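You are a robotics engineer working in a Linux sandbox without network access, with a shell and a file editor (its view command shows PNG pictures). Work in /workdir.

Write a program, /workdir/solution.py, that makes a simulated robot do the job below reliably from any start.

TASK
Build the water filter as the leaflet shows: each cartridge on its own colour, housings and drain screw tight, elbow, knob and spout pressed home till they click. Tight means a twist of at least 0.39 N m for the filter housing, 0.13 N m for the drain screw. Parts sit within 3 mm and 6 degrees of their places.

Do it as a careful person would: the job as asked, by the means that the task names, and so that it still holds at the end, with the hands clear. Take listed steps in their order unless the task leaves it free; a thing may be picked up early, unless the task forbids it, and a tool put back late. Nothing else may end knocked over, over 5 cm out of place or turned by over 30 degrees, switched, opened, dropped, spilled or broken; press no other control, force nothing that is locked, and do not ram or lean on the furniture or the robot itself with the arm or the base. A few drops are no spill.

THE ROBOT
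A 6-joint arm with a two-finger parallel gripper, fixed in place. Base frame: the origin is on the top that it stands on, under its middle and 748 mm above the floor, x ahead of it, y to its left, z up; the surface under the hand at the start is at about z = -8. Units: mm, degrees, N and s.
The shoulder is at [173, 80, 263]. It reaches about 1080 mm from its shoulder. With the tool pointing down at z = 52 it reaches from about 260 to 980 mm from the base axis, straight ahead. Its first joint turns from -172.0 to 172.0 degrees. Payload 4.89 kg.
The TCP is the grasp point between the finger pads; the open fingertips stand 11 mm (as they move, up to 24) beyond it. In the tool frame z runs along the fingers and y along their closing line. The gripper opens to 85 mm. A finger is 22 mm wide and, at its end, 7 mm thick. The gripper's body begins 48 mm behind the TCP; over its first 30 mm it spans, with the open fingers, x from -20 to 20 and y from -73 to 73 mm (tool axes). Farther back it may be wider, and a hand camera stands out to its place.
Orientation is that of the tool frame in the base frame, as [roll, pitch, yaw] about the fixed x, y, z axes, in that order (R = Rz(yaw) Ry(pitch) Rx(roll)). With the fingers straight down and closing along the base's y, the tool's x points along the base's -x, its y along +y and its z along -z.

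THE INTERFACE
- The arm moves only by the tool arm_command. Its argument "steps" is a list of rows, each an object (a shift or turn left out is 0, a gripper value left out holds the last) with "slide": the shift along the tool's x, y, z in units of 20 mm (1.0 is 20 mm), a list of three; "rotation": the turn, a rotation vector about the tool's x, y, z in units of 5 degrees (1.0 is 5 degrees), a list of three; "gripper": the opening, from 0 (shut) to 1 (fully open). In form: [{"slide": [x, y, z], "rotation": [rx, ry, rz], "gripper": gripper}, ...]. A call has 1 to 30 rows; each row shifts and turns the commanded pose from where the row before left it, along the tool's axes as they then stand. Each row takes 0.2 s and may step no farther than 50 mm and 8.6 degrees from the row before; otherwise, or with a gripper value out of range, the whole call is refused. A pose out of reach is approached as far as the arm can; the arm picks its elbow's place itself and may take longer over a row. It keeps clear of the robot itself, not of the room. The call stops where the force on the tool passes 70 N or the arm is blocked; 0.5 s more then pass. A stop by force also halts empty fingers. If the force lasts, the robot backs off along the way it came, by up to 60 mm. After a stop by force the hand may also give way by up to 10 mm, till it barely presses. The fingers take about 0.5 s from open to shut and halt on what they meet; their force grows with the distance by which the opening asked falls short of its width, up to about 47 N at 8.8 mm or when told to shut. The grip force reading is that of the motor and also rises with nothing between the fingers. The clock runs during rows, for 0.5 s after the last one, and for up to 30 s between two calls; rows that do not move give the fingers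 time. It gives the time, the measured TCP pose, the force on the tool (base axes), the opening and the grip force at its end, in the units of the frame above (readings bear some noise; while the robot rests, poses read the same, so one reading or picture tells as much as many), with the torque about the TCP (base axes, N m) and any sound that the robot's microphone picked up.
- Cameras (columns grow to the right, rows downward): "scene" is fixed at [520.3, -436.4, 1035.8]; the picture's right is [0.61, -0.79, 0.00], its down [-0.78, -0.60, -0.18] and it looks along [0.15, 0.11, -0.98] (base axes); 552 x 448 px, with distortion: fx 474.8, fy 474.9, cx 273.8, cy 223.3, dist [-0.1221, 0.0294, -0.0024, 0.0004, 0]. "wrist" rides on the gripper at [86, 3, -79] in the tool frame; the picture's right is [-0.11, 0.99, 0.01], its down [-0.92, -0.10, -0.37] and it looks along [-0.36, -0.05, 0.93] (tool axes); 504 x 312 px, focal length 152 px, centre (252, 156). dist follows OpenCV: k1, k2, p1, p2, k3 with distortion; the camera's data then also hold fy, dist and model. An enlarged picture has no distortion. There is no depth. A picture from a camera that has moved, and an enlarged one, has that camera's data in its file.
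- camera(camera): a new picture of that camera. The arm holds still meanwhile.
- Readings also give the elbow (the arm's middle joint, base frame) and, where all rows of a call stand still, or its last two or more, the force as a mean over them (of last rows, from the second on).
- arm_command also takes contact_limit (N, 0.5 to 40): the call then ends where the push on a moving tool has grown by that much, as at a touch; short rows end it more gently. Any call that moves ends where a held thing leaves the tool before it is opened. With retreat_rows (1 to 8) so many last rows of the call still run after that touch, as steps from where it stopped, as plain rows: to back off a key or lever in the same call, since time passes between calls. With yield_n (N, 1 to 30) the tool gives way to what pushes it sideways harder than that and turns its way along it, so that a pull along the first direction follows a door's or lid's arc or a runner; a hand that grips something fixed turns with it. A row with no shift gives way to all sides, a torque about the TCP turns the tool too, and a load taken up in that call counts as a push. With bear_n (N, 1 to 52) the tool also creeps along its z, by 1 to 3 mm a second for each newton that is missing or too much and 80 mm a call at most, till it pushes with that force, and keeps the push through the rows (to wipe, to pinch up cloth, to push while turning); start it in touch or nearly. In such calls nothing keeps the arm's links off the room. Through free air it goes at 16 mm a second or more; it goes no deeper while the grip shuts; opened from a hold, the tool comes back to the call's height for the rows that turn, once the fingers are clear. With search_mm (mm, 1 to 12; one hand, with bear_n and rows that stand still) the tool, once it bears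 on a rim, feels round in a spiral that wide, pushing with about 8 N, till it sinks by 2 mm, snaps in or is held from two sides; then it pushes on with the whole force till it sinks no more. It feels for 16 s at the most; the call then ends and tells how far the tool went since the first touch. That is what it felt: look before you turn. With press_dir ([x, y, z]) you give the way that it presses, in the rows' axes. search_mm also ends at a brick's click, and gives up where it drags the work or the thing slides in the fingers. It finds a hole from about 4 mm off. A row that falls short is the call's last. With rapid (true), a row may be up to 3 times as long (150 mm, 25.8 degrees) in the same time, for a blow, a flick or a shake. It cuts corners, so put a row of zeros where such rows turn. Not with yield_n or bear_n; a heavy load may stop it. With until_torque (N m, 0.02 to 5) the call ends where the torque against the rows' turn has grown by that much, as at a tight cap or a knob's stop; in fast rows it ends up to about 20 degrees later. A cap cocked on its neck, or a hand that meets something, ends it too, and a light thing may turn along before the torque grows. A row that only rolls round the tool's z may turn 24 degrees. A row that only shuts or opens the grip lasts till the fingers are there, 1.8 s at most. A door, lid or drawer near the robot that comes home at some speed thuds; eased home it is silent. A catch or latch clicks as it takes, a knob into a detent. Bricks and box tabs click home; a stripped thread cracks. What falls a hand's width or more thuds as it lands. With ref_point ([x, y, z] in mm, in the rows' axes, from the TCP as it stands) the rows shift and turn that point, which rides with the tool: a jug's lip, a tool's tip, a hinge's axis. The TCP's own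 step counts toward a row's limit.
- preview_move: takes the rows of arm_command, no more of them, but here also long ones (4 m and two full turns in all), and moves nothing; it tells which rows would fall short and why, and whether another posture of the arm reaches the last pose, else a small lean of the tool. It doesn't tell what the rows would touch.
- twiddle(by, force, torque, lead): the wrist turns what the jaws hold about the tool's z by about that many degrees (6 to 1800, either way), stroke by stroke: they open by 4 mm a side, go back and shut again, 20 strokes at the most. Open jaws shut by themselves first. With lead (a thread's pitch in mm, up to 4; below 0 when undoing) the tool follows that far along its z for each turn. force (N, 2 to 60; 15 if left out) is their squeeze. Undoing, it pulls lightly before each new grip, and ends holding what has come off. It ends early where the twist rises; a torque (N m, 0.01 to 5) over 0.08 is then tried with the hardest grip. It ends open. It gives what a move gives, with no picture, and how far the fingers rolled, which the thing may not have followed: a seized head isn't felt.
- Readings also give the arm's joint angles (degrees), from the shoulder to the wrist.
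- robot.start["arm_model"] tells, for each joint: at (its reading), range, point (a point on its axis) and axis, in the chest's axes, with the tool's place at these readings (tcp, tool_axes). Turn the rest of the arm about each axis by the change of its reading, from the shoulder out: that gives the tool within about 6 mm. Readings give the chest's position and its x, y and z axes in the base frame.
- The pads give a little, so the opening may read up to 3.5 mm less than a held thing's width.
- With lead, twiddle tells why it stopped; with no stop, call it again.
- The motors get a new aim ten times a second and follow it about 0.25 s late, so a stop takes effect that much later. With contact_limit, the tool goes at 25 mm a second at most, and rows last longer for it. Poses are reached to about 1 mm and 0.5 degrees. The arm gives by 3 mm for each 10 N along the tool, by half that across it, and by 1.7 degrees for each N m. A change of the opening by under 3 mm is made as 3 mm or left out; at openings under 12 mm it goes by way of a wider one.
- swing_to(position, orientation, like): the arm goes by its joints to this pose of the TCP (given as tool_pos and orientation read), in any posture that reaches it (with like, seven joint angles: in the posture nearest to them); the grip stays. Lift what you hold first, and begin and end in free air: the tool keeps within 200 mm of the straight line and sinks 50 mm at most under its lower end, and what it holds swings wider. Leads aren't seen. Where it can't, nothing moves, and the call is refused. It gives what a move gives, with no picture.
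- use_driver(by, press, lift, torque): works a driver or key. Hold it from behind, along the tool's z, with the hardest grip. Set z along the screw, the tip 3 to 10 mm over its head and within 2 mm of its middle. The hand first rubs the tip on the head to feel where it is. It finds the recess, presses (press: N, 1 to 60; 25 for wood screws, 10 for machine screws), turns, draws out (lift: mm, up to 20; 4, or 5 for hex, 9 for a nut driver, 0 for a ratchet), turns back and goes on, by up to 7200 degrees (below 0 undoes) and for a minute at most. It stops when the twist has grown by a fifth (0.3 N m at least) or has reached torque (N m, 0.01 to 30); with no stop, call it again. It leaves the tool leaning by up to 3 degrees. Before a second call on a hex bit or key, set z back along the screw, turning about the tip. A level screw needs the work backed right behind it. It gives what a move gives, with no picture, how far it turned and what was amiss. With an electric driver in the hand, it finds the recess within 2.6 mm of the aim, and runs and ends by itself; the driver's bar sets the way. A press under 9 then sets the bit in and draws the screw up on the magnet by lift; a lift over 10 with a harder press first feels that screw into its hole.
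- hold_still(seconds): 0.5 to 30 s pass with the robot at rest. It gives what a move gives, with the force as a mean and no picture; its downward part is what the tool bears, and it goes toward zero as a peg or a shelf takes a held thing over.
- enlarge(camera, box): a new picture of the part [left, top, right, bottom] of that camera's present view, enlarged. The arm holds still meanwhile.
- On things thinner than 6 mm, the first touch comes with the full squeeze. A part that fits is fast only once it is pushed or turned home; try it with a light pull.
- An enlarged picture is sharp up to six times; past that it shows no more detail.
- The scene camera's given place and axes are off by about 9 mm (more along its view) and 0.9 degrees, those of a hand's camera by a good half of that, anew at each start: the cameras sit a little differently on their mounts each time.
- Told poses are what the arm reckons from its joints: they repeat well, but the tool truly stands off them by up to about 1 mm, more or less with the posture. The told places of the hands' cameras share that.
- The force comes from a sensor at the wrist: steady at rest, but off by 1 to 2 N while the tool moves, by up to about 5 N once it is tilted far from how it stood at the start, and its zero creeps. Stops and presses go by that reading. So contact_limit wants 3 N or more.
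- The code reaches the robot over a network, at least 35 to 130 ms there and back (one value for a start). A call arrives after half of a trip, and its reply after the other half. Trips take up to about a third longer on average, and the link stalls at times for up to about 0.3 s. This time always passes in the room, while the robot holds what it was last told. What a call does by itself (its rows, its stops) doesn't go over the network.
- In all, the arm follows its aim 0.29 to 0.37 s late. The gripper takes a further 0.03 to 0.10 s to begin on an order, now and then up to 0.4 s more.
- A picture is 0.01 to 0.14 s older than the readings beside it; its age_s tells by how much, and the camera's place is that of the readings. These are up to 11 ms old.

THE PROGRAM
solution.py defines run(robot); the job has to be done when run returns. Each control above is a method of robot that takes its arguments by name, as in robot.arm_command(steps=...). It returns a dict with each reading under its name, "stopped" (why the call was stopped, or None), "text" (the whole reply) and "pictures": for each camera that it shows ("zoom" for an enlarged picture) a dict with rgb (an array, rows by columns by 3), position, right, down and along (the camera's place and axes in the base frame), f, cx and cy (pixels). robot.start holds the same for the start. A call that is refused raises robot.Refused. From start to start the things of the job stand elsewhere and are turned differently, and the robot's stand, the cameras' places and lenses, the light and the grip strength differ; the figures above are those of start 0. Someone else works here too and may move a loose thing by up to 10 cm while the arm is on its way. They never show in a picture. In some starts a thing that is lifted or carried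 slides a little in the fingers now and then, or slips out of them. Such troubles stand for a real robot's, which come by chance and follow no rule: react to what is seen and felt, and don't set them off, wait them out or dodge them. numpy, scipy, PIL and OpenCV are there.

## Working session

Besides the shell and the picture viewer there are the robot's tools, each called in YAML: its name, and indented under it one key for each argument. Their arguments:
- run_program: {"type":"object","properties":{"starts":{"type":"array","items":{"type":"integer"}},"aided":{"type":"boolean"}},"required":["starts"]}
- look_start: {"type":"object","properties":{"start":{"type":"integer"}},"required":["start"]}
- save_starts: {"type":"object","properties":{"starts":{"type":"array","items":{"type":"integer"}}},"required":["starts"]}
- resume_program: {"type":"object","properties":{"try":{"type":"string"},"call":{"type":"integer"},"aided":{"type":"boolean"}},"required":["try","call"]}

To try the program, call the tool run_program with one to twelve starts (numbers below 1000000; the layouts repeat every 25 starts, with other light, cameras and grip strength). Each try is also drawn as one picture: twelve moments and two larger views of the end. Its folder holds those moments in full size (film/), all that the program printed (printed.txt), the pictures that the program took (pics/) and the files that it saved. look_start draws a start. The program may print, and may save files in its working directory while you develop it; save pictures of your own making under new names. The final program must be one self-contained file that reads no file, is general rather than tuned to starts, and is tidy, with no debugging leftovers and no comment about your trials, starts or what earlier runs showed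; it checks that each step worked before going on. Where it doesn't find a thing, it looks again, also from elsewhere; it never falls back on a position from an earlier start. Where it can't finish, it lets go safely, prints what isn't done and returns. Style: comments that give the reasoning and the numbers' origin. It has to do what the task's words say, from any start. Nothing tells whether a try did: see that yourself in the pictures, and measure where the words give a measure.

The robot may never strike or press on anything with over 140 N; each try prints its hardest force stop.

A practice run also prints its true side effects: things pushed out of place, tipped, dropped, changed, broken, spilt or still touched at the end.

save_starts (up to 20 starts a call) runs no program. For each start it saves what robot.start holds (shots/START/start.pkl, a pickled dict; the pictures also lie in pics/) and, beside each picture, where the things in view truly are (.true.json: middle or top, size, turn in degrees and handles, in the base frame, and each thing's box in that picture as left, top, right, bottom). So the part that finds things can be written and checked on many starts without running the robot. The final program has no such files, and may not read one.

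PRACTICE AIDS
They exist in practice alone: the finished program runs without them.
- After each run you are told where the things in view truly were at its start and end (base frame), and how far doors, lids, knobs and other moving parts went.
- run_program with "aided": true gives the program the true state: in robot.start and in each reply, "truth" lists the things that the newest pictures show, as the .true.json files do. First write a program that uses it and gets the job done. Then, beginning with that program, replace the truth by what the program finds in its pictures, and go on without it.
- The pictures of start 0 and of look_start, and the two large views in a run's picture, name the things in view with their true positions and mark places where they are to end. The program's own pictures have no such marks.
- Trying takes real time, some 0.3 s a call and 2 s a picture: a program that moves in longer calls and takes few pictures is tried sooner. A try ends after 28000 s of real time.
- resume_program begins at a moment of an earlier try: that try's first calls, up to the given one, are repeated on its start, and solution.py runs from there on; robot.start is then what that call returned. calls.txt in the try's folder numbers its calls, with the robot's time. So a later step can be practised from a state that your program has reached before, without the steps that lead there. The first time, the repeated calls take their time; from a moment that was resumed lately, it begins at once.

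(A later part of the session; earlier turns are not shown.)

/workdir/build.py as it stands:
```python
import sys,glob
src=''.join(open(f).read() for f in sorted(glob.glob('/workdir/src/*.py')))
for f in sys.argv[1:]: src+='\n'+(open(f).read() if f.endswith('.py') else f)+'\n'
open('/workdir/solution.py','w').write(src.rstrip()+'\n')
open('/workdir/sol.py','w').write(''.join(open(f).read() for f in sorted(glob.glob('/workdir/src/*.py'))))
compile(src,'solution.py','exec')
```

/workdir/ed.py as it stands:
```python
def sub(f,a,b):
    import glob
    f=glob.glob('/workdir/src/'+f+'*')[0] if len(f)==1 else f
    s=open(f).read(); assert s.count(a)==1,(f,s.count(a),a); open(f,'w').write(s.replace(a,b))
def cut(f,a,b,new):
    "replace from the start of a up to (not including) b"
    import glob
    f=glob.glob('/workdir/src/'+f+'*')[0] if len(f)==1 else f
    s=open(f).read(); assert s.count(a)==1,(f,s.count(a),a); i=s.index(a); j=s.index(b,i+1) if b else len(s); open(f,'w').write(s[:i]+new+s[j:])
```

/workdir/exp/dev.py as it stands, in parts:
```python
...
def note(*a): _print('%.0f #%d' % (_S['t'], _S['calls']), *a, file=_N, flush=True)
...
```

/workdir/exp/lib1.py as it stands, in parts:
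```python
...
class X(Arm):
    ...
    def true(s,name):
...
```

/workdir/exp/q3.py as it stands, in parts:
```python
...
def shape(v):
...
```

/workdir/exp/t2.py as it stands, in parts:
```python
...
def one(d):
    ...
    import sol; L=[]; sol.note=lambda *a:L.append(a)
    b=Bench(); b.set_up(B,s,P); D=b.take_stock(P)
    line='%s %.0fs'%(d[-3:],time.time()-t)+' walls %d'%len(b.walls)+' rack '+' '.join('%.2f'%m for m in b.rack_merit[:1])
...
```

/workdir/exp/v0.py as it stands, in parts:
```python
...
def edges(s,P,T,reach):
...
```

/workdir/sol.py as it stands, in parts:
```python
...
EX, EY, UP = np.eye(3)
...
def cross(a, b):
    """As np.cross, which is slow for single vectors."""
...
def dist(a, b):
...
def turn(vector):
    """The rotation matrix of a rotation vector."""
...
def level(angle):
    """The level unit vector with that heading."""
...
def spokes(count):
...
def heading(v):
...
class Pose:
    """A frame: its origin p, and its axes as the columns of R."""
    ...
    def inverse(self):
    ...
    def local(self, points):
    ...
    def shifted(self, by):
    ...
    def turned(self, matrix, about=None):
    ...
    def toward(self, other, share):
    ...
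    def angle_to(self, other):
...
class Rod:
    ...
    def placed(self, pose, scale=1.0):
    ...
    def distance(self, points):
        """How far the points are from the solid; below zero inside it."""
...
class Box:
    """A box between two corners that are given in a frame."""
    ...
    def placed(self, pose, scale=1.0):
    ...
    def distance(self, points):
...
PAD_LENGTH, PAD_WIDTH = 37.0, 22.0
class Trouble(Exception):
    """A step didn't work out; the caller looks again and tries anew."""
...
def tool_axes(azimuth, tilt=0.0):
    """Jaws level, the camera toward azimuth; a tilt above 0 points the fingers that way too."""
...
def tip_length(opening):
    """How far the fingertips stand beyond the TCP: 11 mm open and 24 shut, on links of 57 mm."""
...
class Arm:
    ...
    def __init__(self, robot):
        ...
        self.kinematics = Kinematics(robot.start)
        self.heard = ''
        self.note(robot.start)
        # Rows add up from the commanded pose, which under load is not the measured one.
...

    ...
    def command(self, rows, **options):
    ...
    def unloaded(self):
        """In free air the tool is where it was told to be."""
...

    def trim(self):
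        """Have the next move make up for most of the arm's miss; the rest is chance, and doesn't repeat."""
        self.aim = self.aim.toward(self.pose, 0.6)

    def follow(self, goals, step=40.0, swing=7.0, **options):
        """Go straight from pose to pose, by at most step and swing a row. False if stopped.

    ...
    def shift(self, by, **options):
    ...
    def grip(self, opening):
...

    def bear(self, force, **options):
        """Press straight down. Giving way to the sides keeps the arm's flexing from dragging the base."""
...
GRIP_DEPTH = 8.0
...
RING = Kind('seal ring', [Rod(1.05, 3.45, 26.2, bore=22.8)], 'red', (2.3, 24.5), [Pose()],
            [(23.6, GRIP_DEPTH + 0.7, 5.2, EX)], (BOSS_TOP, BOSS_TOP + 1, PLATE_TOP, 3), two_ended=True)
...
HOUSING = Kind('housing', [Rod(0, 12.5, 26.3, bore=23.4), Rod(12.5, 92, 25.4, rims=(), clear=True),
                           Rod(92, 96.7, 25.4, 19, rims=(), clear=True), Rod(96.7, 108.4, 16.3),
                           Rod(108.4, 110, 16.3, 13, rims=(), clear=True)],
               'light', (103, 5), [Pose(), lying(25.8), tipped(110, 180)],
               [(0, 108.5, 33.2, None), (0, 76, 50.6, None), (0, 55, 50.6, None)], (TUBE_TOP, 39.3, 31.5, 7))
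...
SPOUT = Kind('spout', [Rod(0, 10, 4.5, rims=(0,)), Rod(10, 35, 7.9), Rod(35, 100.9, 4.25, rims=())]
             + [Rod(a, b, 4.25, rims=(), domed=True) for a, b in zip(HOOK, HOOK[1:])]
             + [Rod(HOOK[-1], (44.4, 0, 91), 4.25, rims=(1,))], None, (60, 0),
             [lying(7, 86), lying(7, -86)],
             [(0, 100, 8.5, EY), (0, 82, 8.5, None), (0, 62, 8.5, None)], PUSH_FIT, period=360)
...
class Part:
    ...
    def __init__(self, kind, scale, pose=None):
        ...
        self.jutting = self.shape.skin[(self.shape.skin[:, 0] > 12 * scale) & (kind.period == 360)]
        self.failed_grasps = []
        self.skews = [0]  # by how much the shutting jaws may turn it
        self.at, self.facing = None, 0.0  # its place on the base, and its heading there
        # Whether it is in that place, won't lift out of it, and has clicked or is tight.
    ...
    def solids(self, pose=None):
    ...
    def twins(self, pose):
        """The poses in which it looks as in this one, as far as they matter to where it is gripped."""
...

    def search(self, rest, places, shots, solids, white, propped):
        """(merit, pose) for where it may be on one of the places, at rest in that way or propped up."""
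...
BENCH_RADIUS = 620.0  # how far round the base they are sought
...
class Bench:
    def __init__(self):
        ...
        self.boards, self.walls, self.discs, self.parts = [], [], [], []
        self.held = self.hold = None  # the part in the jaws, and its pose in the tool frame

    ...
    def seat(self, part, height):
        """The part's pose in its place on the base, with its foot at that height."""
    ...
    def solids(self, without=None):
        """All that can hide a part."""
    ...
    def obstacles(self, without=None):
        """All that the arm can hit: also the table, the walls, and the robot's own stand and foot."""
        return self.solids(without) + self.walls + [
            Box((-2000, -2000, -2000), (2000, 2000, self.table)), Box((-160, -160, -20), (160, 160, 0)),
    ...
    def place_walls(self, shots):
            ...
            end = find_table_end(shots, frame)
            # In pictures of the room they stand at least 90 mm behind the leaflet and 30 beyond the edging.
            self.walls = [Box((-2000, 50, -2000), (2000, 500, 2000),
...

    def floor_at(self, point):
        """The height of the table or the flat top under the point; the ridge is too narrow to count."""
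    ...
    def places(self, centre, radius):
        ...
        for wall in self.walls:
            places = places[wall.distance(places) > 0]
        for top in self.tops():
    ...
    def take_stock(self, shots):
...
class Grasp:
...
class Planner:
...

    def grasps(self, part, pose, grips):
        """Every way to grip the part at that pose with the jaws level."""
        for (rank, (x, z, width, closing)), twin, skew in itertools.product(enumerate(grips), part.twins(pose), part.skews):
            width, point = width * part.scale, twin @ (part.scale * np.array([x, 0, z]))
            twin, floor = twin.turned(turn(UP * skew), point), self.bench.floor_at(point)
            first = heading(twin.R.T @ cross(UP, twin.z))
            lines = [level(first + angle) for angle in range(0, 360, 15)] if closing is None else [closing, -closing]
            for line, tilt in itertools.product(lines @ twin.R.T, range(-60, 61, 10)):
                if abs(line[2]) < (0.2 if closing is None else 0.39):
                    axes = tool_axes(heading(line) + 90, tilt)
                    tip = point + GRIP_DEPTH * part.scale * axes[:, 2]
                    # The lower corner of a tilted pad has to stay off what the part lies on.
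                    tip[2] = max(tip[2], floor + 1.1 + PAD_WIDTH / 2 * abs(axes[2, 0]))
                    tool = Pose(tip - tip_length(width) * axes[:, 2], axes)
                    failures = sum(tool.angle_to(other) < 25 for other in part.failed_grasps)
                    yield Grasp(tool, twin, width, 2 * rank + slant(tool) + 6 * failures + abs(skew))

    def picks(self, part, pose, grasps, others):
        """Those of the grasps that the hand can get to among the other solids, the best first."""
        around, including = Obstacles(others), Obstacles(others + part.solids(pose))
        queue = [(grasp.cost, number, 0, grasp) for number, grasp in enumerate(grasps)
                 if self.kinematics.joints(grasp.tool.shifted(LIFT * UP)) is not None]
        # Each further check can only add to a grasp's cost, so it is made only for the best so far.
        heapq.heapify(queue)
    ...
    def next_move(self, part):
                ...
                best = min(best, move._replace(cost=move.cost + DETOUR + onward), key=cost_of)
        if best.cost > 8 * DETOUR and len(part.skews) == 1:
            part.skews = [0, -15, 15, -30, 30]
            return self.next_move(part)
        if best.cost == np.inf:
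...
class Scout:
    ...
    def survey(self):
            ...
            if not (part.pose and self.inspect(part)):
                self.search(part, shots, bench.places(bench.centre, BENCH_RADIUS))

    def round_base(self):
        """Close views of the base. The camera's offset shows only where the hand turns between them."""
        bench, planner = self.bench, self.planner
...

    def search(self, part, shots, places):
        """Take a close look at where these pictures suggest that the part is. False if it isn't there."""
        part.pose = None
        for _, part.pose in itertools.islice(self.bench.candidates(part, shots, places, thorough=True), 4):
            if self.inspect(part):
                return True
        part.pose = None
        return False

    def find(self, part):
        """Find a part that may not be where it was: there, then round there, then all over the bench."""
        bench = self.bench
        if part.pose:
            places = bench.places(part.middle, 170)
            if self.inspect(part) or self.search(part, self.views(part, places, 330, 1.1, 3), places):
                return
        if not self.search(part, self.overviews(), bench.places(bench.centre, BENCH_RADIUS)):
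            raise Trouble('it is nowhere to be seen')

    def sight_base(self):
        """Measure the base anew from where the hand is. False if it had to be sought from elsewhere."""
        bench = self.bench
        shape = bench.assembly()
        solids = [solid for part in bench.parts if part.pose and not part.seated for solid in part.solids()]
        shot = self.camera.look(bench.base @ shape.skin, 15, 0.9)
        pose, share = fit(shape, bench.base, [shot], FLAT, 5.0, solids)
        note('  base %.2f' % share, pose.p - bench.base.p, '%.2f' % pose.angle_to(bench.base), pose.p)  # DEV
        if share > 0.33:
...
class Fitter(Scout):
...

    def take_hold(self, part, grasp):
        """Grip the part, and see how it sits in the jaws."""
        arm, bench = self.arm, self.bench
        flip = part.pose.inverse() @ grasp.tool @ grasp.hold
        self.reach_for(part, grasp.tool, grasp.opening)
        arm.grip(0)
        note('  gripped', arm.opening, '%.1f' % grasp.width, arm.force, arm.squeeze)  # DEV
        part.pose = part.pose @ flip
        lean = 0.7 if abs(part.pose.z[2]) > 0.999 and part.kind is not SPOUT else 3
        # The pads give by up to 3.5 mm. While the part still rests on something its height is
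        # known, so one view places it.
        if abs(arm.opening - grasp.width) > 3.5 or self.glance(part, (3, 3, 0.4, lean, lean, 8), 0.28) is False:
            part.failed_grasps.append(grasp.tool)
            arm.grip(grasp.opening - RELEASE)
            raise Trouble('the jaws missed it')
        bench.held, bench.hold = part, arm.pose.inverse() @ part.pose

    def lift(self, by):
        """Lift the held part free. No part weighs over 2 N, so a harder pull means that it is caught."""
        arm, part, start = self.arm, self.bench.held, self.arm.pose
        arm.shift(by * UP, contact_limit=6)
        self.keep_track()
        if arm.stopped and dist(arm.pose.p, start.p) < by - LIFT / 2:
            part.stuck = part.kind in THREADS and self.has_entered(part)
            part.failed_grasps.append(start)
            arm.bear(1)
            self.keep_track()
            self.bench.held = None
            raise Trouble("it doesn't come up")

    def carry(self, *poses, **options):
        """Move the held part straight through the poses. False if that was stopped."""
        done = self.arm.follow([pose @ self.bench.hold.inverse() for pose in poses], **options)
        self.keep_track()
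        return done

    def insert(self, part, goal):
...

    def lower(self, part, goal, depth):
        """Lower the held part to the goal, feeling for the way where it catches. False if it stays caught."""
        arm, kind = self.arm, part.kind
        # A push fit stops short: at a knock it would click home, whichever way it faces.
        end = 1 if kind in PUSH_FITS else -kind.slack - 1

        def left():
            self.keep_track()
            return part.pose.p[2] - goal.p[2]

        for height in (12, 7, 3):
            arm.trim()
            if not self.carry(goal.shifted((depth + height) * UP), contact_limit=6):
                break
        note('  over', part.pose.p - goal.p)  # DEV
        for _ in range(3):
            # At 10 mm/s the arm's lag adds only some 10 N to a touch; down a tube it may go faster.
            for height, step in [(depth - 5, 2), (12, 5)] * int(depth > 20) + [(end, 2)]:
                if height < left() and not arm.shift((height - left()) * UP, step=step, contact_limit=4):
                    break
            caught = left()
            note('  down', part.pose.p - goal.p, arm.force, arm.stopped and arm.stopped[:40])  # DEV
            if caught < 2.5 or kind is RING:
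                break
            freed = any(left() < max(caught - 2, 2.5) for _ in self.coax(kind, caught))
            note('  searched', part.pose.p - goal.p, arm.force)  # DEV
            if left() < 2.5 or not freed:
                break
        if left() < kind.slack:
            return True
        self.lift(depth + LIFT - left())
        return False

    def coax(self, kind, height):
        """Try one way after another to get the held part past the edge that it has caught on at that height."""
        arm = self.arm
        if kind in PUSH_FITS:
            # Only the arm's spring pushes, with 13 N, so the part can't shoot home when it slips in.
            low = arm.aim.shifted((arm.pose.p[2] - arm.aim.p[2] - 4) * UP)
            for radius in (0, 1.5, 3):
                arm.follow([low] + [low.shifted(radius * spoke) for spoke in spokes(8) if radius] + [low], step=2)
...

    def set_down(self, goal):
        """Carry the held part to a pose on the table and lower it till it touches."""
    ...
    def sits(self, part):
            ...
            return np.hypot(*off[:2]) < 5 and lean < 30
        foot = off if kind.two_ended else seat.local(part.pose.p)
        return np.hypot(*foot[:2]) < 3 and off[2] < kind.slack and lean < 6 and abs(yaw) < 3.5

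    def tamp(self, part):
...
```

```bash
cd /workdir && export OMP_NUM_THREADS=1 OPENBLAS_NUM_THREADS=1 && python3 - <<'E'
from ed import *
# grasps: off-centre, spout's sight
cut('g','    def grasps(self','    def picks(','''    def grasps(self, part, pose, grips):
        """Every way to grip the part at that pose with the jaws level."""
        # In a cramped spot the jaws may turn the part as they shut, and take it with the pads' edges.
        skews, asides = ((0, -15, 15, -30, 30), (0, -6, 6)) if part.cramped else ((0,), (0,))
        for (rank, (x, z, width, closing)), twin, skew in itertools.product(enumerate(grips), part.twins(pose), skews):
            width, point = width * part.scale, twin @ (part.scale * np.array([x, 0, z]))
            twin, floor = twin.turned(turn(UP * skew), point), self.bench.floor_at(point)
            first = heading(twin.R.T @ cross(UP, twin.z))
            lines = [level(first + angle) for angle in range(0, 360, 15)] if closing is None else [closing, -closing]
            for line, tilt, aside in itertools.product(lines @ twin.R.T, range(-60, 61, 10), asides):
                if abs(line[2]) < (0.2 if closing is None else 0.39):
                    axes = tool_axes(heading(line) + 90, tilt)
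                    tip = point + axes @ (aside, 0, GRIP_DEPTH * part.scale)
                    # The lower corner of a tilted pad has to stay off what the part lies on.
                    tip[2] = max(tip[2], floor + 1.1 + PAD_WIDTH / 2 * abs(axes[2, 0]))
                    tool = Pose(tip - tip_length(width) * axes[:, 2], axes)
                    failures = sum(tool.angle_to(other) < 25 for other in part.failed_grasps)
                    # The camera has to see the spout's foot to bring it to its port, and then its hook to turn it true.
                    blind = part.kind is SPOUT and tool.x @ twin.x * (-1 if part.seated else 1) > 0.45
                    yield Grasp(tool, twin, width,
                                2 * rank + slant(tool) + 6 * failures + 15 * blind + abs(skew) + 2 * abs(aside))

''')
sub('g','''and len(part.skews) == 1:
            part.skews = [0, -15, 15, -30, 30]
''','''and not part.cramped:
            part.cramped = True
''')
sub('e','''        self.failed_grasps = []
        self.skews = [0]  # by how much the shutting jaws may turn it
''','''        self.failed_grasps, self.cramped = [], False
''')
# walls
cut('f','''            # In pictures of the room they''','    def floor_at','''            # In pictures of the room they stand at least 50 mm behind the leaflet and 12 beyond the wood.
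            back = Pose(board.pose @ (board.half * (0, -1, 1)), (end or frame).R @ turn(UP * 90))
            self.walls = [Box((gap, -2000, -2000), (500, 2000, 2000), side) for gap, side in ((50, back), (12, end)) if side]

    def push_walls_back(self):
        """No wall can stand nearer than where a part has been seen."""
        skin = np.concatenate([part.pose @ part.shape.skin for part in self.parts if part.pose] + [[self.centre]])
        self.walls = [wall.placed(Pose(max(-wall.distance(skin).min(), 0) * wall.pose.x)) for wall in self.walls]

''')
sub('f','places = places[wall.distance(places) > 0]','places = places[wall.distance(places) > -20]')
sub('h','''                self.search(part, shots, bench.places(bench.centre, BENCH_RADIUS))

''','''                self.search(part, shots, bench.places(bench.centre, BENCH_RADIUS))
        bench.push_walls_back()

''')
# ghost
sub('f','''        self.held = self.hold = None  #''','''        self.unsure = []  # the solids of a part that is being sought, where it was last seen
        self.held = self.hold = None  #''')
sub('f','return self.solids(without) + self.walls + [','return self.solids(without) + self.unsure + self.walls + [')
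cut('h','    def search(self','    def sight_base','''    def search(self, part, shots, places):
        """Take a close look at where these pictures suggest that the part is. False if it isn't there."""
        part.pose = None
        for _, part.pose in itertools.islice(self.bench.candidates(part, shots, places, thorough=True), 4):
            if self.inspect(part):
                return True
        part.pose = None
        return False

    def find(self, part):
        """Find a part that may not be where it was: there, then round there, then all over the bench."""
        bench, last = self.bench, part.pose
        try:
            if last:
                bench.unsure, places = part.solids(), bench.places(part.middle, 170)
                if self.inspect(part) or self.search(part, self.views(part, places, 330, 1.1, 3), places):
                    return
            if not self.search(part, self.overviews(), bench.places(bench.centre, BENCH_RADIUS)):
                raise Trouble('it is nowhere to be seen')
        except Trouble:
            part.pose = last
            raise
        finally:
            bench.unsure = []
            bench.push_walls_back()

''')
# tare
sub('b','''        self.heard = ''
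''','''        self.heard, self.zero = '', 0.0
''')
sub('b','''    def trim(self):
        """Have the next move make up for most of the arm's miss; the rest is chance, and doesn't repeat."""
        self.aim = self.aim.toward(self.pose, 0.6)
''','''    def trim(self):
        """In free air, before a touch: have the next move make up for the arm's miss, as far as that repeats."""
        self.aim = self.aim.toward(self.pose, 0.6)
        # The force reads off by up to 5 N, according to how the tool is tilted.
        self.zero = float(np.clip(self.force[2], -6, 6))
''')
cut('b','    def bear(',None,'''    def bear(self, force):
        """Press straight down. Giving way to the sides keeps the arm's flexing from dragging the base."""
        self.command([{}] * 4, bear_n=min(max(force + self.zero, 1), 52), press_dir=(-self.pose.R[2]).tolist(), yield_n=2)
        self.unloaded()


''')
cut('i','    def take_hold(','    def carry(','''    def take_hold(self, part, grasp):
        """Grip the part, and see how it sits in the jaws."""
        arm, bench, kind = self.arm, self.bench, part.kind
        flip = part.pose.inverse() @ grasp.tool @ grasp.hold
        self.reach_for(part, grasp.tool, grasp.opening)
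        arm.grip(0)
        note('  gripped', arm.opening, '%.1f' % grasp.width, arm.force, arm.squeeze)  # DEV
        part.pose = part.pose @ flip
        # Level jaws don't tilt what stands straight, nor a round part that lies flat.
        steep = abs(part.pose.z[2])
        lean = 0.7 if steep > 0.999 and kind is not SPOUT or steep < 0.04 and kind.period < 360 else 3
        slide = 0.8 if part.seated else 3
        # The pads give by up to 3.5 mm. While the part still rests on something its height is
        # known, so one view places it.
        if abs(arm.opening - grasp.width) > 3.5 or (
                self.glance(part, (slide, slide, 0.4, lean, lean, 8), 0.28) is False and not part.seated):
            part.failed_grasps.append(grasp.tool)
            arm.grip(grasp.opening - RELEASE)
            raise Trouble('the jaws missed it')
        bench.held, bench.hold = part, arm.pose.inverse() @ part.pose

    def lift(self, by):
        """Lift the held part free. No part weighs over 2 N, so a harder pull means that it is caught."""
        arm, part, start = self.arm, self.bench.held, self.arm.pose
        arm.shift(by * UP, contact_limit=6 if self.has_entered(part) else 12)
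        self.keep_track()
        if arm.stopped and dist(arm.pose.p, start.p) < by - LIFT / 2:
            note('  lift', arm.pose.p - start.p, arm.force, arm.stopped)  # DEV
            part.stuck = part.kind in THREADS and self.has_entered(part)
            part.failed_grasps.append(start)
            arm.bear(1)
            self.keep_track()
            self.bench.held = None
            raise Trouble("it doesn't come up")

''')
cut('i','    def lower(','    def set_down(','''    def lower(self, part, goal, depth):
        """Lower the held part to the goal, feeling for the way where it catches. False if it stays caught."""
        arm, kind = self.arm, part.kind
        # A push fit stops short: at a knock it would click home, whichever way it faces.
        end = 1 if kind in PUSH_FITS else -kind.slack - 1
        # A housing that rests on the rim of its boss sinks when it is let go, or when it is turned.
        near_enough = kind.slack * (2 if kind is HOUSING else 1)

        def left():
            self.keep_track()
            return part.pose.p[2] - goal.p[2]

        for height in (12, 7, 3):
            arm.trim()
            if not self.carry(goal.shifted((depth + height) * UP), contact_limit=6):
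                break
        note('  over', part.pose.p - goal.p, arm.zero)  # DEV
        for _ in range(3):
            # At 10 mm/s the arm's lag adds only some 10 N to a touch; down a tube it may go faster.
            for height, step in [(depth - 5, 2), (12, 5)] * int(depth > 20) + [(end, 2)]:
                if height < left() and not arm.shift((height - left()) * UP, step=step, contact_limit=4):
                    break
            caught = left()
            note('  down', part.pose.p - goal.p, arm.force, arm.stopped and arm.stopped[:40])  # DEV
            if caught < 2.5 or kind is RING:
                break
            if kind not in PUSH_FITS:
                arm.bear(7)
                arm.bear(1)
                note('  searched', part.pose.p - goal.p, arm.force)  # DEV
            if left() < near_enough or left() > caught - 2 and not self.feel_round():
                break
        if left() < near_enough:
            return True
        self.lift(depth + LIFT - left())
        return False

    def feel_round(self):
        """Slide the held part in widening circles over the edge that it has caught on. True if it sinks."""
        arm, caught = self.arm, self.arm.pose.p[2]
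        # Only the arm's spring pushes, with 13 N, so the part can't shoot home when it slips in.
        low = arm.aim.shifted((caught - arm.aim.p[2] - 4) * UP)
        for offset in np.concatenate([1.5 * ring * spokes(4 * ring + 1) for ring in range(5)]):
            arm.follow([low.shifted(offset)], step=2)
            if arm.pose.p[2] < caught - 2:
                break
        note('    wriggled', offset, arm.pose.p - low.p, arm.force)  # DEV
        arm.shift((arm.pose.p - arm.aim.p) * UP)
        return arm.pose.p[2] < caught - 1.5

''')
sub('i',"and lean < 6 and abs(yaw) < 3.5","and lean < 6 and abs(yaw) < (20 if kind is SPOUT else 3.5)")
sub('i',"        foot = off if kind.two_ended else seat.local(part.pose.p)\n","        foot = off if kind.two_ended else seat.local(part.pose.p)\n        # The spout is turned true when it is pressed home.\n")
sub('exp/t2.py',"D=b.take_stock(P)","D=b.take_stock(P); b.push_walls_back()")
E
python3 build.py exp/dev.py; python3 exp/t2.py 2>&1 | cut -c1-250
```

```text
200 51s walls 2 rack 0.40|tub 42 42 42|spo 50|rin 80 79 73|res 79|car 89|sed 80|hou 59 55 49|kno 59|scr 61|elb 54 doubt []
201 37s walls 2 rack 0.48|tub 53 50 50|spo 53|rin 81 80 79|res 91|car 91|sed 73|hou 56 52 51|kno 66|scr 68|elb 51 doubt []
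202 45s walls 2 rack 0.49|tub 49 47 46|spo 57|rin 86 84 79|res 86|car 87|sed 86|hou 66 61 58|kno 46|scr 80|elb 49 doubt []
203 35s walls 2 rack 0.45|tub 58 53 46|spo 47|rin 91 86 86|res 71|car 90|sed 80|hou 50 50 49|kno 54|scr 69|elb 50 doubt []
204 102s walls 2 rack 0.44|tub 51 44 34|spo 50|rin 78 77 75|res 82|car 90|sed 77|hou 50 50 44|kno 63|scr 68|elb 35 doubt ['housing', 'elbow']
205 38s walls 2 rack 0.46|tub 54 48 47|spo 48|rin 80 78 78|res 92|car 84|sed 82|hou 61 57 52|kno 58|scr 78|elb 50 doubt []
206 47s walls 2 rack 0.47|tub 46 45 44|spo 56|rin 89 87 86|res 88|car 84|sed 73|hou 60 58 56|kno 63|scr 60|elb 52 doubt []
207 34s walls 2 rack 0.53|tub 62 60 58|spo 62|rin 88 87 84|res 89|car 90|sed 85|hou 60 60 33|kno 68|scr 78|elb 54 doubt ['housing']
208 34s walls 2 rack 0.45|tub 51 48 40|spo 43|rin 81 81 75|res 89|car 88|sed 73|hou 58 56 52|kno 65|scr 71|elb 49 doubt ['spout']
209 35s walls 2 rack 0.46|tub 54 48 46|spo 55|rin 81 79 77|res 94|car 90|sed 76|hou 54 49 49|kno 69|scr 57|elb 53 doubt []
210 59s walls 2 rack 0.50|tub 58 52 50|spo 59|rin 81 80 78|res 90|car 90|sed 87|hou 55 52 44|kno 58|scr 59|elb 41 doubt ['housing', 'elbow']
211 35s walls 2 rack 0.46|tub 53 46 44|spo 45|rin 88 84 83|res 93|car 88|sed 64|hou 57 57 57|kno 64|scr 76|elb 50 doubt []
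214 70s walls 2 rack 0.46|tub 59 50 39|spo 58|rin 81 79 71|res 93|car 87|sed 74|hou 50 48 46|kno 48|scr 66|elb 39 doubt ['elbow']
215 40s walls 2 rack 0.48|tub 58 55 48|spo 52|rin 84 83 82|res 87|car 83|sed 61|hou 56 54 38|kno 59|scr 66|elb 55 doubt ['housing']
217 35s walls 2 rack 0.52|tub 59 58 49|spo 54|rin 74 73 66|res 92|car 92|sed 83|hou 54 52 48|kno 57|scr 61|elb 45 doubt []
222 53s walls 2 rack 0.55|tub 59 56 46|spo 50|rin 84 83 83|res 91|car 86|sed 81|hou 59 53 51|kno 43|scr 63|elb 54 doubt ['knob']
```

```bash
cd /workdir && export OMP_NUM_THREADS=1 OPENBLAS_NUM_THREADS=1 && python3 exp/t7.py 2>&1 | cut -c1-400
```

```text
200: |ring -21/0>-17/-0 c2/8 5s |elbo 106/-10>-48/38 c7/36 |elbo 42/-10>74/-10 c2/7 |spou 34/-40>-103/-44 c9/35 [] total 29s
201: |ring -15/0>-9/0 c5/10 5s |hous -156/30>-18/-60 c34/37 |elbo -28/-20>-23/-20 c8/79 (table) 7s |elbo -23/40>-44/-50 c12/45 |elbo 53/-20>-28/-20 c6/11 [] total 35s
202: |ring 5/0>-6/0 c3/8 5s |knob -11/0>-28/0 c3/6 (table) |elbo -134/30>-31/-60 c14/47 |elbo 65/-20>-8/-20 c6/11 [] total 28s
203: |ring -28/0>-11/0 c7/12 4s |elbo 1/-30>-35/-30 c38/116 (table) |elbo -34/50>-73/-40 c13/51 |elbo -156/-10>-102/-10 c6/38 |elbo -11/20>53/20 c3/7 [] total 31s
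204: |ring -22/0>-18/0 c6/11 5s |ring -6/0>-21/0 c5/10 4s |elbo -140/40>-37/-50 c19/53 |elbo 60/-20>-25/-20 c6/12 [] total 31s
205: |ring -0/0>-13/-0 c6/12 5s |tube -17/0>-15/0 c1/2 4s |elbo -51/-10>-23/-10 c36/110 (table) 8s |elbo 66/30>-47/-60 c14/47 |elbo 50/-30>-24/-30 c8/12 [] total 42s
206: |ring -0/0>-12/0 c5/11 4s |elbo 86/30>-20/30 c9/83 (table) |elbo -21/-40>135/50 c12/48 |elbo 52/-20>-20/-20 c6/11 [] total 29s
207: |ring -31/0>-12/0 c3/8 5s |hous 39/0>-14/-0 c3/42 (table) 5s |elbo -2/-20>-15/-20 c8/81 (table) |elbo -15/-40>-61/50 c12/47 |elbo 33/30>-37/30 c7/11 [] total 32s
208: |ring -6/0>-16/0 c5/11 5s |hous -106/-30>-104/60 c17/27 |hous 42/30>-21/30 c7/43 (table) |elbo -14/50>-65/-40 c14/54 |elbo 32/20>115/20 c6/38 |elbo 26/20>79/20 c3/8 [] total 37s
209: |ring -22/0>-20/-0 c4/10 5s |tube -10/0>-7/0 c1/2 4s |hous 8/10>-15/10 c4/40 (table) 4s |elbo -89/20>-14/20 c17/92 (table) 4s |elbo -103/50>-20/-40 c13/47 |elbo 77/-30>-12/-30 c8/13 [] total 38s
210: |ring -4/0>-15/0 c6/12 5s |elbo -8/-20>-24/-20 c14/89 (table) |elbo 65/50>-13/-40 c13/48 |elbo 84/-30>-8/-30 c8/13 [] total 30s
211: |ring -1/0>-11/0 c7/12 4s |hous 40/10>-12/10 c4/39 (table) 5s |elbo -9/-10>-11/-10 c8/81 (table) |elbo -11/40>-48/-50 c12/46 |elbo 49/-20>-40/-20 c6/11 [] total 34s
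214: |ring -1/0>-13/-0 c4/9 5s |hous 17/20>-18/20 c5/40 (table) |elbo 47/20>-17/20 c8/84 (table) |elbo -18/-40>-53/50 c12/50 |elbo 42/-10>111/-10 c5/37 |elbo 20/-10>75/-10 c2/7 [] total 33s
215: |ring -6/0>-19/-0 c7/13 4s |hous -166/30>-9/-60 c28/32 |scre -9/-30>-13/-30 c26/65 (table) |elbo -12/-40>-51/50 c12/49 |elbo -135/20>-66/20 c7/37 |elbo 23/-10>67/-10 c2/7 [] total 28s
217: |ring -34/0>-15/0 c5/11 5s |tube -8/0>-17/-0 c1/2 4s |hous -44/-30>70/60 c23/28 |elbo 16/30>-83/-60 c30/90 6s |elbo -165/0>9/-0 c6/36 |elbo -82/-10>-112/-10 c3/9 [] total 40s
222: |ring -8/0>-16/0 c7/12 4s |knob -34/0>-25/-0 c16/19 (table) |elbo -63/40>-45/-50 c13/46 |elbo 52/-20>-23/-20 c6/12 [] total 27s
```

run_program:
  starts: [211,215,216,218,219,220,221,223]
  aided: true

```text
start 211: the program ran to its end; ended at 1509 s after 861 calls; force stops 0; side effects: none; picture: runs/024_start211/film.png
truly, at the start (base frame, mm): filter base middle [754.0, -206.0, 20.0], turned -52.0 degrees; seal ring middle [573.0, -250.0, 9.0], turned 143.0 degrees; core tube middle [888.0, -490.0, 56.0], turned -90.0 degrees; sediment cartridge middle [876.0, -113.0, 43.0], turned -49.0 degrees; core tube middle [942.0, -438.0, 56.0], turned 159.0 degrees; carbon cartridge middle [557.0, -369.0, 43.0], turned -80.0 degrees; seal ring middle [719.0, -393.0, 9.0], turned 120.0 degrees; core tube middle [997.0, -386.0, 56.0], turned -135.0 degrees; resin cartridge middle [421.0, -124.0, 43.0], turned -106.0 degrees; filter housing middle [639.0, -26.0, 25.0], turned -153.0 degrees; filter housing middle [364.0, -212.0, 24.0], turned -173.0 degrees; filter housing middle [470.0, 66.0, 25.0], turned -34.0 degrees; inlet elbow middle [929.0, -181.0, 3.0], turned 70.0 degrees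; drain screw middle [730.0, -468.0, 8.0], turned -41.0 degrees; flow knob middle [686.0, -516.0, 10.0], turned 37.0 degrees; filter spout middle [1052.0, -304.0, 76.0], turned 91.0 degrees
truly, at the end (base frame, mm): filter base middle [754.0, -206.0, 20.0], turned -52.0 degrees; seal ring middle [776.0, -188.0, 29.0], turned 157.0 degrees; sediment cartridge middle [719.0, -117.0, 89.0], turned -123.0 degrees; seal ring middle [833.0, -261.0, 29.0], turned 149.0 degrees; carbon cartridge middle [776.0, -187.0, 89.0], turned -59.0 degrees; core tube middle [677.0, -58.0, 1.0], turned 114.0 degrees; resin cartridge middle [832.0, -260.0, 89.0], turned -87.0 degrees; filter housing middle [776.0, -188.0, 98.0], turned -103.0 degrees; filter housing middle [720.0, -117.0, 98.0], turned -133.0 degrees; filter housing middle [833.0, -260.0, 98.0], turned -14.0 degrees; inlet elbow middle [637.0, -134.0, 48.0], turned -51.0 degrees; drain screw middle [688.0, -200.0, 41.0], turned 57.0 degrees; flow knob middle [744.0, -271.0, 44.0], turned 128.0 degrees; filter spout middle [771.0, -345.0, 104.0], turned -54.0 degrees; pinion gear middle [403.0, -51.0, 3.0], turned -57.0 degrees
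white cartridge: it has slipped out of the jaws
The water filter is built.

start 215: the program ran to its end; ended at 1322 s after 738 calls; force stops 0; side effects: none; picture: runs/024_start215/film.png
truly, at the start (base frame, mm): filter base middle [635.0, -274.0, 16.0], turned -46.0 degrees; seal ring middle [444.0, -309.0, 6.0], turned 165.0 degrees; core tube middle [710.0, -586.0, 51.0], turned 65.0 degrees; sediment cartridge middle [345.0, -296.0, 39.0], turned 86.0 degrees; seal ring middle [515.0, -376.0, 6.0], turned 134.0 degrees; core tube middle [766.0, -540.0, 51.0], turned 145.0 degrees; carbon cartridge middle [431.0, 78.0, 39.0], turned -84.0 degrees; seal ring middle [582.0, -435.0, 6.0], turned 168.0 degrees; core tube middle [822.0, -494.0, 51.0], turned 105.0 degrees; resin cartridge middle [390.0, -69.0, 39.0], turned 38.0 degrees; filter housing middle [470.0, -124.0, 21.0], turned 179.0 degrees; filter housing middle [293.0, -213.0, 21.0], turned -102.0 degrees; filter housing middle [499.0, -10.0, 21.0], turned 153.0 degrees; inlet elbow middle [606.0, -68.0, 0.0], turned -108.0 degrees; drain screw middle [823.0, -614.0, 2.0], turned 44.0 degrees; flow knob middle [516.0, -512.0, 7.0], turned -69.0 degrees
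truly, at the end (base frame, mm): filter base middle [634.0, -274.0, 16.0], turned -46.0 degrees; seal ring middle [715.0, -319.0, 25.0], turned -179.0 degrees; sediment cartridge middle [591.0, -192.0, 83.0], turned 115.0 degrees; seal ring middle [653.0, -255.0, 25.0], turned 135.0 degrees; carbon cartridge middle [653.0, -256.0, 83.0], turned -111.0 degrees; seal ring middle [592.0, -192.0, 25.0], turned 179.0 degrees; resin cartridge middle [715.0, -320.0, 83.0], turned 34.0 degrees; filter housing middle [653.0, -256.0, 92.0], turned -109.0 degrees; filter housing middle [592.0, -192.0, 92.0], turned -107.0 degrees; filter housing middle [715.0, -319.0, 92.0], turned -4.0 degrees; inlet elbow middle [514.0, -217.0, 43.0], turned -46.0 degrees; drain screw middle [570.0, -275.0, 37.0], turned 127.0 degrees; flow knob middle [631.0, -339.0, 39.0], turned 50.0 degrees; filter spout middle [663.0, -407.0, 98.0], turned -48.0 degrees; seal rest middle [516.0, -371.0, -3.0], turned -41.0 degrees
elbow: it doesn't come up
The water filter is built.

start 216: the program ran to its end; ended at 1345 s after 695 calls; force stops 0; side effects: none; picture: runs/024_start216/film.png
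truly, at the start (base frame, mm): filter base middle [746.0, -240.0, 25.0], turned -47.0 degrees; seal ring middle [556.0, -257.0, 16.0], turned -44.0 degrees; core tube middle [760.0, -579.0, 60.0], turned 31.0 degrees; sediment cartridge middle [384.0, -74.0, 48.0], turned -133.0 degrees; seal ring middle [614.0, -335.0, 16.0], turned -45.0 degrees; core tube middle [816.0, -531.0, 60.0], turned -123.0 degrees; carbon cartridge middle [397.0, -200.0, 48.0], turned 127.0 degrees; seal ring middle [663.0, -420.0, 16.0], turned -42.0 degrees; core tube middle [872.0, -483.0, 60.0], turned -58.0 degrees; resin cartridge middle [470.0, 12.0, 48.0], turned 64.0 degrees; filter housing middle [485.0, -449.0, 29.0], turned 69.0 degrees; filter housing middle [511.0, -110.0, 30.0], turned 19.0 degrees; filter housing middle [615.0, 40.0, 30.0], turned 42.0 degrees; inlet elbow middle [871.0, -562.0, 8.0], turned 57.0 degrees; drain screw middle [778.0, -622.0, 13.0], turned -180.0 degrees; flow knob middle [543.0, -501.0, 15.0], turned -179.0 degrees
truly, at the end (base frame, mm): filter base middle [745.0, -241.0, 25.0], turned -48.0 degrees; seal ring middle [706.0, -156.0, 34.0], turned -14.0 degrees; sediment cartridge middle [706.0, -157.0, 92.0], turned -126.0 degrees; seal ring middle [825.0, -288.0, 34.0], turned -14.0 degrees; carbon cartridge middle [765.0, -223.0, 92.0], turned 152.0 degrees; seal ring middle [765.0, -222.0, 34.0], turned -10.0 degrees; resin cartridge middle [826.0, -289.0, 92.0], turned 60.0 degrees; filter housing middle [825.0, -289.0, 102.0], turned 95.0 degrees; filter housing middle [765.0, -223.0, 102.0], turned 93.0 degrees; filter housing middle [706.0, -156.0, 102.0], turned 94.0 degrees; inlet elbow middle [626.0, -179.0, 52.0],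 turned -47.0 degrees; drain screw middle [680.0, -240.0, 46.0], turned 138.0 degrees; flow knob middle [740.0, -306.0, 48.0], turned -93.0 degrees; filter spout middle [771.0, -377.0, 108.0], turned -47.0 degrees
The water filter is built.

start 218: the program ran to its end; ended at 2247 s after 1263 calls; force stops 0; side effects: none; picture: runs/024_start218/film.png
truly, at the start (base frame, mm): filter base middle [587.0, -109.0, 22.0], turned -38.0 degrees; seal ring middle [405.0, -142.0, 14.0], turned 124.0 degrees; core tube middle [700.0, -446.0, 54.0], turned -134.0 degrees; sediment cartridge middle [347.0, -3.0, 43.0], turned -64.0 degrees; seal ring middle [480.0, -200.0, 14.0], turned 131.0 degrees; core tube middle [750.0, -400.0, 54.0], turned 137.0 degrees; carbon cartridge middle [617.0, 9.0, 43.0], turned 17.0 degrees; seal ring middle [553.0, -257.0, 14.0], turned 161.0 degrees; core tube middle [800.0, -353.0, 54.0], turned 105.0 degrees; resin cartridge middle [387.0, 121.0, 43.0], turned 94.0 degrees; filter housing middle [367.0, -233.0, 26.0], turned -56.0 degrees; filter housing middle [461.0, 55.0, 26.0], turned -37.0 degrees; filter housing middle [344.0, 206.0, 26.0], turned -28.0 degrees; inlet elbow middle [793.0, -158.0, 6.0], turned -35.0 degrees; drain screw middle [515.0, -371.0, 11.0], turned 88.0 degrees; flow knob middle [807.0, -421.0, 13.0], turned -168.0 degrees
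truly, at the end (base frame, mm): filter base middle [520.0, -31.0, 22.0], turned -59.0 degrees; seal ring middle [499.0, 53.0, 30.0], turned 137.0 degrees; sediment cartridge middle [499.0, 53.0, 84.0], turned -85.0 degrees; carbon cartridge middle [542.0, -18.0, 84.0], turned -30.0 degrees; resin cartridge middle [585.0, -89.0, 84.0], turned 49.0 degrees; filter housing middle [585.0, -89.0, 93.0], turned -9.0 degrees; filter housing middle [542.0, -18.0, 93.0], turned -145.0 degrees; filter housing middle [499.0, 54.0, 93.0], turned 139.0 degrees; inlet elbow middle [422.0, 47.0, 47.0], turned -59.0 degrees; drain screw middle [461.0, -18.0, 41.0], turned 11.0 degrees; flow knob middle [504.0, -89.0, 43.0], turned -153.0 degrees; filter spout middle [551.0, -166.0, 99.0], turned 31.0 degrees; water filter leaflet middle [702.0, 140.0, 124.0], turned -43.0 degrees
housing: it doesn't come up
spout: held like this, it leaves the hand no room
spout: no way to grip it
spout: it is nowhere to be seen
spout: it is nowhere to be seen
spout: it is nowhere to be seen
spout: it is nowhere to be seen
spout: it is nowhere to be seen
Not done: spout

start 219: the program ran to its end; ended at 728 s after 471 calls; force stops 0; side effects: none; picture: runs/024_start219/film.png
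truly, at the start (base frame, mm): filter base middle [616.0, -218.0, 15.0], turned -38.0 degrees; seal ring middle [453.0, -276.0, 7.0], turned -61.0 degrees; core tube middle [777.0, -516.0, 46.0], turned -121.0 degrees; sediment cartridge middle [659.0, -49.0, 35.0], turned 175.0 degrees; seal ring middle [519.0, -338.0, 7.0], turned 129.0 degrees; core tube middle [804.0, -455.0, 46.0], turned 24.0 degrees; carbon cartridge middle [751.0, -173.0, 35.0], turned -32.0 degrees; seal ring middle [595.0, -398.0, 7.0], turned 131.0 degrees; core tube middle [830.0, -393.0, 46.0], turned 105.0 degrees; resin cartridge middle [426.0, -352.0, 35.0], turned -158.0 degrees; filter housing middle [360.0, -149.0, 19.0], turned 147.0 degrees; filter housing middle [215.0, -155.0, 19.0], turned -136.0 degrees; filter housing middle [479.0, -59.0, 19.0], turned 3.0 degrees; inlet elbow middle [856.0, -514.0, -1.0], turned -155.0 degrees; drain screw middle [677.0, -532.0, 4.0], turned 115.0 degrees; flow knob middle [992.0, -376.0, 6.0], turned -12.0 degrees
truly, at the end (base frame, mm): filter base middle [614.0, -218.0, 15.0], turned -43.0 degrees; seal ring middle [571.0, -144.0, 23.0], turned -50.0 degrees; sediment cartridge middle [571.0, -144.0, 76.0], turned 158.0 degrees; seal ring middle [631.0, -200.0, 23.0], turned 138.0 degrees; carbon cartridge middle [630.0, -200.0, 76.0], turned -62.0 degrees; seal ring middle [690.0, -255.0, 23.0], turned 141.0 degrees; core tube middle [572.0, -144.0, 71.0], turned 98.0 degrees; resin cartridge middle [689.0, -255.0, 76.0], turned -19.0 degrees; filter housing middle [631.0, -200.0, 84.0], turned -164.0 degrees; filter housing middle [215.0, -155.0, 19.0], turned -136.0 degrees; filter housing middle [690.0, -255.0, 84.0],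 turned 31.0 degrees; inlet elbow middle [856.0, -514.0, -1.0], turned -155.0 degrees; drain screw middle [677.0, -532.0, 4.0], turned 115.0 degrees; flow knob middle [992.0, -376.0, 6.0], turned -12.0 degrees; filter spout middle [846.0, -308.0, 65.0], turned 112.0 degrees; pinion gear middle [200.0, -29.0, 1.0], turned -75.0 degrees
orange cartridge: it has slipped out of the jaws
housing: the jaws missed it
housing: the jaws missed it
housing: the jaws missed it
housing: the jaws missed it
housing: the jaws missed it
Not done: housing, drain screw, elbow, knob, spout

start 220: the program ran to its end; ended at 1536 s after 885 calls; force stops 0; side effects: none; picture: runs/024_start220/film.png
truly, at the start (base frame, mm): filter base middle [689.0, -111.0, 21.0], turned -46.0 degrees; seal ring middle [467.0, -180.0, 14.0], turned 142.0 degrees; core tube middle [797.0, -455.0, 53.0], turned -177.0 degrees; sediment cartridge middle [605.0, -458.0, 41.0], turned 173.0 degrees; seal ring middle [549.0, -222.0, 14.0], turned 161.0 degrees; core tube middle [851.0, -416.0, 53.0], turned -98.0 degrees; carbon cartridge middle [517.0, -350.0, 41.0], turned -77.0 degrees; seal ring middle [618.0, -262.0, 14.0], turned -21.0 degrees; core tube middle [904.0, -376.0, 53.0], turned 25.0 degrees; resin cartridge middle [379.0, -303.0, 41.0], turned -115.0 degrees; filter housing middle [525.0, 184.0, 25.0], turned 53.0 degrees; filter housing middle [415.0, -13.0, 25.0], turned -130.0 degrees; filter housing middle [315.0, -118.0, 25.0], turned -59.0 degrees; inlet elbow middle [893.0, -163.0, 5.0], turned -160.0 degrees; drain screw middle [760.0, -314.0, 10.0], turned 57.0 degrees; flow knob middle [991.0, -379.0, 12.0], turned -151.0 degrees
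truly, at the end (base frame, mm): filter base middle [694.0, -105.0, 21.0], turned -65.0 degrees; seal ring middle [683.0, -21.0, 29.0], turned 144.0 degrees; sediment cartridge middle [682.0, -22.0, 82.0], turned -172.0 degrees; seal ring middle [716.0, -95.0, 29.0], turned 158.0 degrees; carbon cartridge middle [717.0, -95.0, 82.0], turned -57.0 degrees; seal ring middle [751.0, -169.0, 29.0], turned -32.0 degrees; resin cartridge middle [751.0, -168.0, 82.0], turned -106.0 degrees; filter housing middle [750.0, -169.0, 90.0], turned 21.0 degrees; filter housing middle [683.0, -21.0, 90.0], turned -58.0 degrees; filter housing middle [717.0, -95.0, 90.0], turned -68.0 degrees; inlet elbow middle [607.0, -20.0, 45.0], turned -66.0 degrees; drain screw middle [638.0, -87.0, 40.0], turned -138.0 degrees; flow knob middle [672.0, -160.0, 42.0], turned -68.0 degrees; filter spout middle [679.0, -229.0, 96.0], turned -68.0 degrees; seal rest middle [545.0, -223.0, 4.0], turned -28.0 degrees
elbow: it has slipped out of the jaws
elbow: it has slipped out of the jaws
The water filter is built.

start 221: the program ran to its end; ended at 1260 s after 685 calls; force stops 0; side effects: none; picture: runs/024_start221/film.png
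truly, at the start (base frame, mm): filter base middle [683.0, -261.0, 14.0], turned -53.0 degrees; seal ring middle [427.0, -295.0, 6.0], turned -41.0 degrees; core tube middle [760.0, -546.0, 47.0], turned -99.0 degrees; sediment cartridge middle [783.0, -218.0, 36.0], turned -42.0 degrees; seal ring middle [488.0, -366.0, 6.0], turned 135.0 degrees; core tube middle [811.0, -501.0, 47.0], turned 109.0 degrees; carbon cartridge middle [518.0, -129.0, 36.0], turned 178.0 degrees; seal ring middle [546.0, -439.0, 6.0], turned 128.0 degrees; core tube middle [862.0, -456.0, 47.0], turned 67.0 degrees; resin cartridge middle [580.0, -79.0, 36.0], turned 91.0 degrees; filter housing middle [394.0, -78.0, 19.0], turned 159.0 degrees; filter housing middle [598.0, 116.0, 19.0], turned -13.0 degrees; filter housing middle [285.0, -225.0, 18.0], turned 50.0 degrees; inlet elbow middle [778.0, -611.0, -1.0], turned -79.0 degrees; drain screw middle [667.0, -528.0, 4.0], turned 167.0 degrees; flow knob middle [618.0, -570.0, 5.0], turned 42.0 degrees
truly, at the end (base frame, mm): filter base middle [678.0, -259.0, 14.0], turned -54.0 degrees; seal ring middle [650.0, -177.0, 23.0], turned -29.0 degrees; sediment cartridge middle [649.0, -178.0, 77.0], turned -36.0 degrees; seal ring middle [748.0, -310.0, 23.0], turned 149.0 degrees; carbon cartridge middle [698.0, -245.0, 77.0], turned 177.0 degrees; seal ring middle [698.0, -244.0, 23.0], turned 148.0 degrees; resin cartridge middle [747.0, -311.0, 77.0], turned 87.0 degrees; filter housing middle [698.0, -244.0, 85.0], turned 20.0 degrees; filter housing middle [747.0, -310.0, 85.0], turned 17.0 degrees; filter housing middle [649.0, -177.0, 85.0], turned 17.0 degrees; inlet elbow middle [574.0, -191.0, 40.0], turned -54.0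 degrees; drain screw middle [618.0, -252.0, 34.0], turned 67.0 degrees; flow knob middle [667.0, -318.0, 36.0], turned 128.0 degrees; filter spout middle [689.0, -386.0, 91.0], turned -55.0 degrees; seal rest middle [488.0, -369.0, -3.0], turned -51.0 degrees
The water filter is built.

start 223: the program ran to its end; ended at 281 s after 161 calls; force stops 0; side effects: none; picture: runs/024_start223/film.png
truly, at the start (base frame, mm): filter base middle [700.0, -149.0, 21.0], turned -35.0 degrees; seal ring middle [550.0, -195.0, 11.0], turned 108.0 degrees; core tube middle [806.0, -440.0, 56.0], turned 53.0 degrees; sediment cartridge middle [460.0, -380.0, 44.0], turned 66.0 degrees; seal ring middle [603.0, -266.0, 11.0], turned 131.0 degrees; core tube middle [853.0, -384.0, 56.0], turned 65.0 degrees; carbon cartridge middle [519.0, -89.0, 44.0], turned -14.0 degrees; seal ring middle [661.0, -329.0, 11.0], turned -57.0 degrees; core tube middle [900.0, -327.0, 56.0], turned 50.0 degrees; resin cartridge middle [565.0, 192.0, 44.0], turned 148.0 degrees; filter housing middle [577.0, 9.0, 25.0], turned -151.0 degrees; filter housing middle [417.0, -10.0, 25.0], turned 137.0 degrees; filter housing middle [376.0, -136.0, 25.0], turned -131.0 degrees; inlet elbow middle [978.0, -381.0, 4.0], turned -116.0 degrees; drain screw middle [862.0, -473.0, 9.0], turned -98.0 degrees; flow knob middle [935.0, -359.0, 11.0], turned -108.0 degrees
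truly, at the end (base frame, mm): filter base middle [700.0, -149.0, 21.0], turned -35.0 degrees; seal ring middle [715.0, -127.0, 30.0], turned 124.0 degrees; core tube middle [806.0, -440.0, 56.0], turned 53.0 degrees; sediment cartridge middle [460.0, -380.0, 44.0], turned 66.0 degrees; seal ring middle [789.0, -178.0, 30.0], turned 148.0 degrees; core tube middle [853.0, -384.0, 56.0], turned 65.0 degrees; carbon cartridge middle [519.0, -89.0, 44.0], turned -14.0 degrees; seal ring middle [687.0, -166.0, 40.0], turned 58.0 degrees; core tube middle [900.0, -327.0, 56.0], turned 50.0 degrees; resin cartridge middle [565.0, 192.0, 44.0], turned 148.0 degrees; filter housing middle [577.0, 9.0, 25.0], turned -151.0 degrees; filter housing middle [417.0, -10.0, 25.0], turned 137.0 degrees; filter housing middle [376.0, -136.0, 25.0], turned -131.0 degrees; flow knob middle [935.0, -359.0, 11.0], turned -108.0 degrees; filter spout middle [944.0, -242.0, 76.0], turned 95.0 degrees
seal ring: it has slipped out of the jaws
seal ring: no way to grip it
seal ring: no way to grip it
seal ring: no way to grip it
seal ring: no way to grip it
seal ring: no way to grip it
Not done: seal ring, core tube, core tube, core tube, orange cartridge, black cartridge, w
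```

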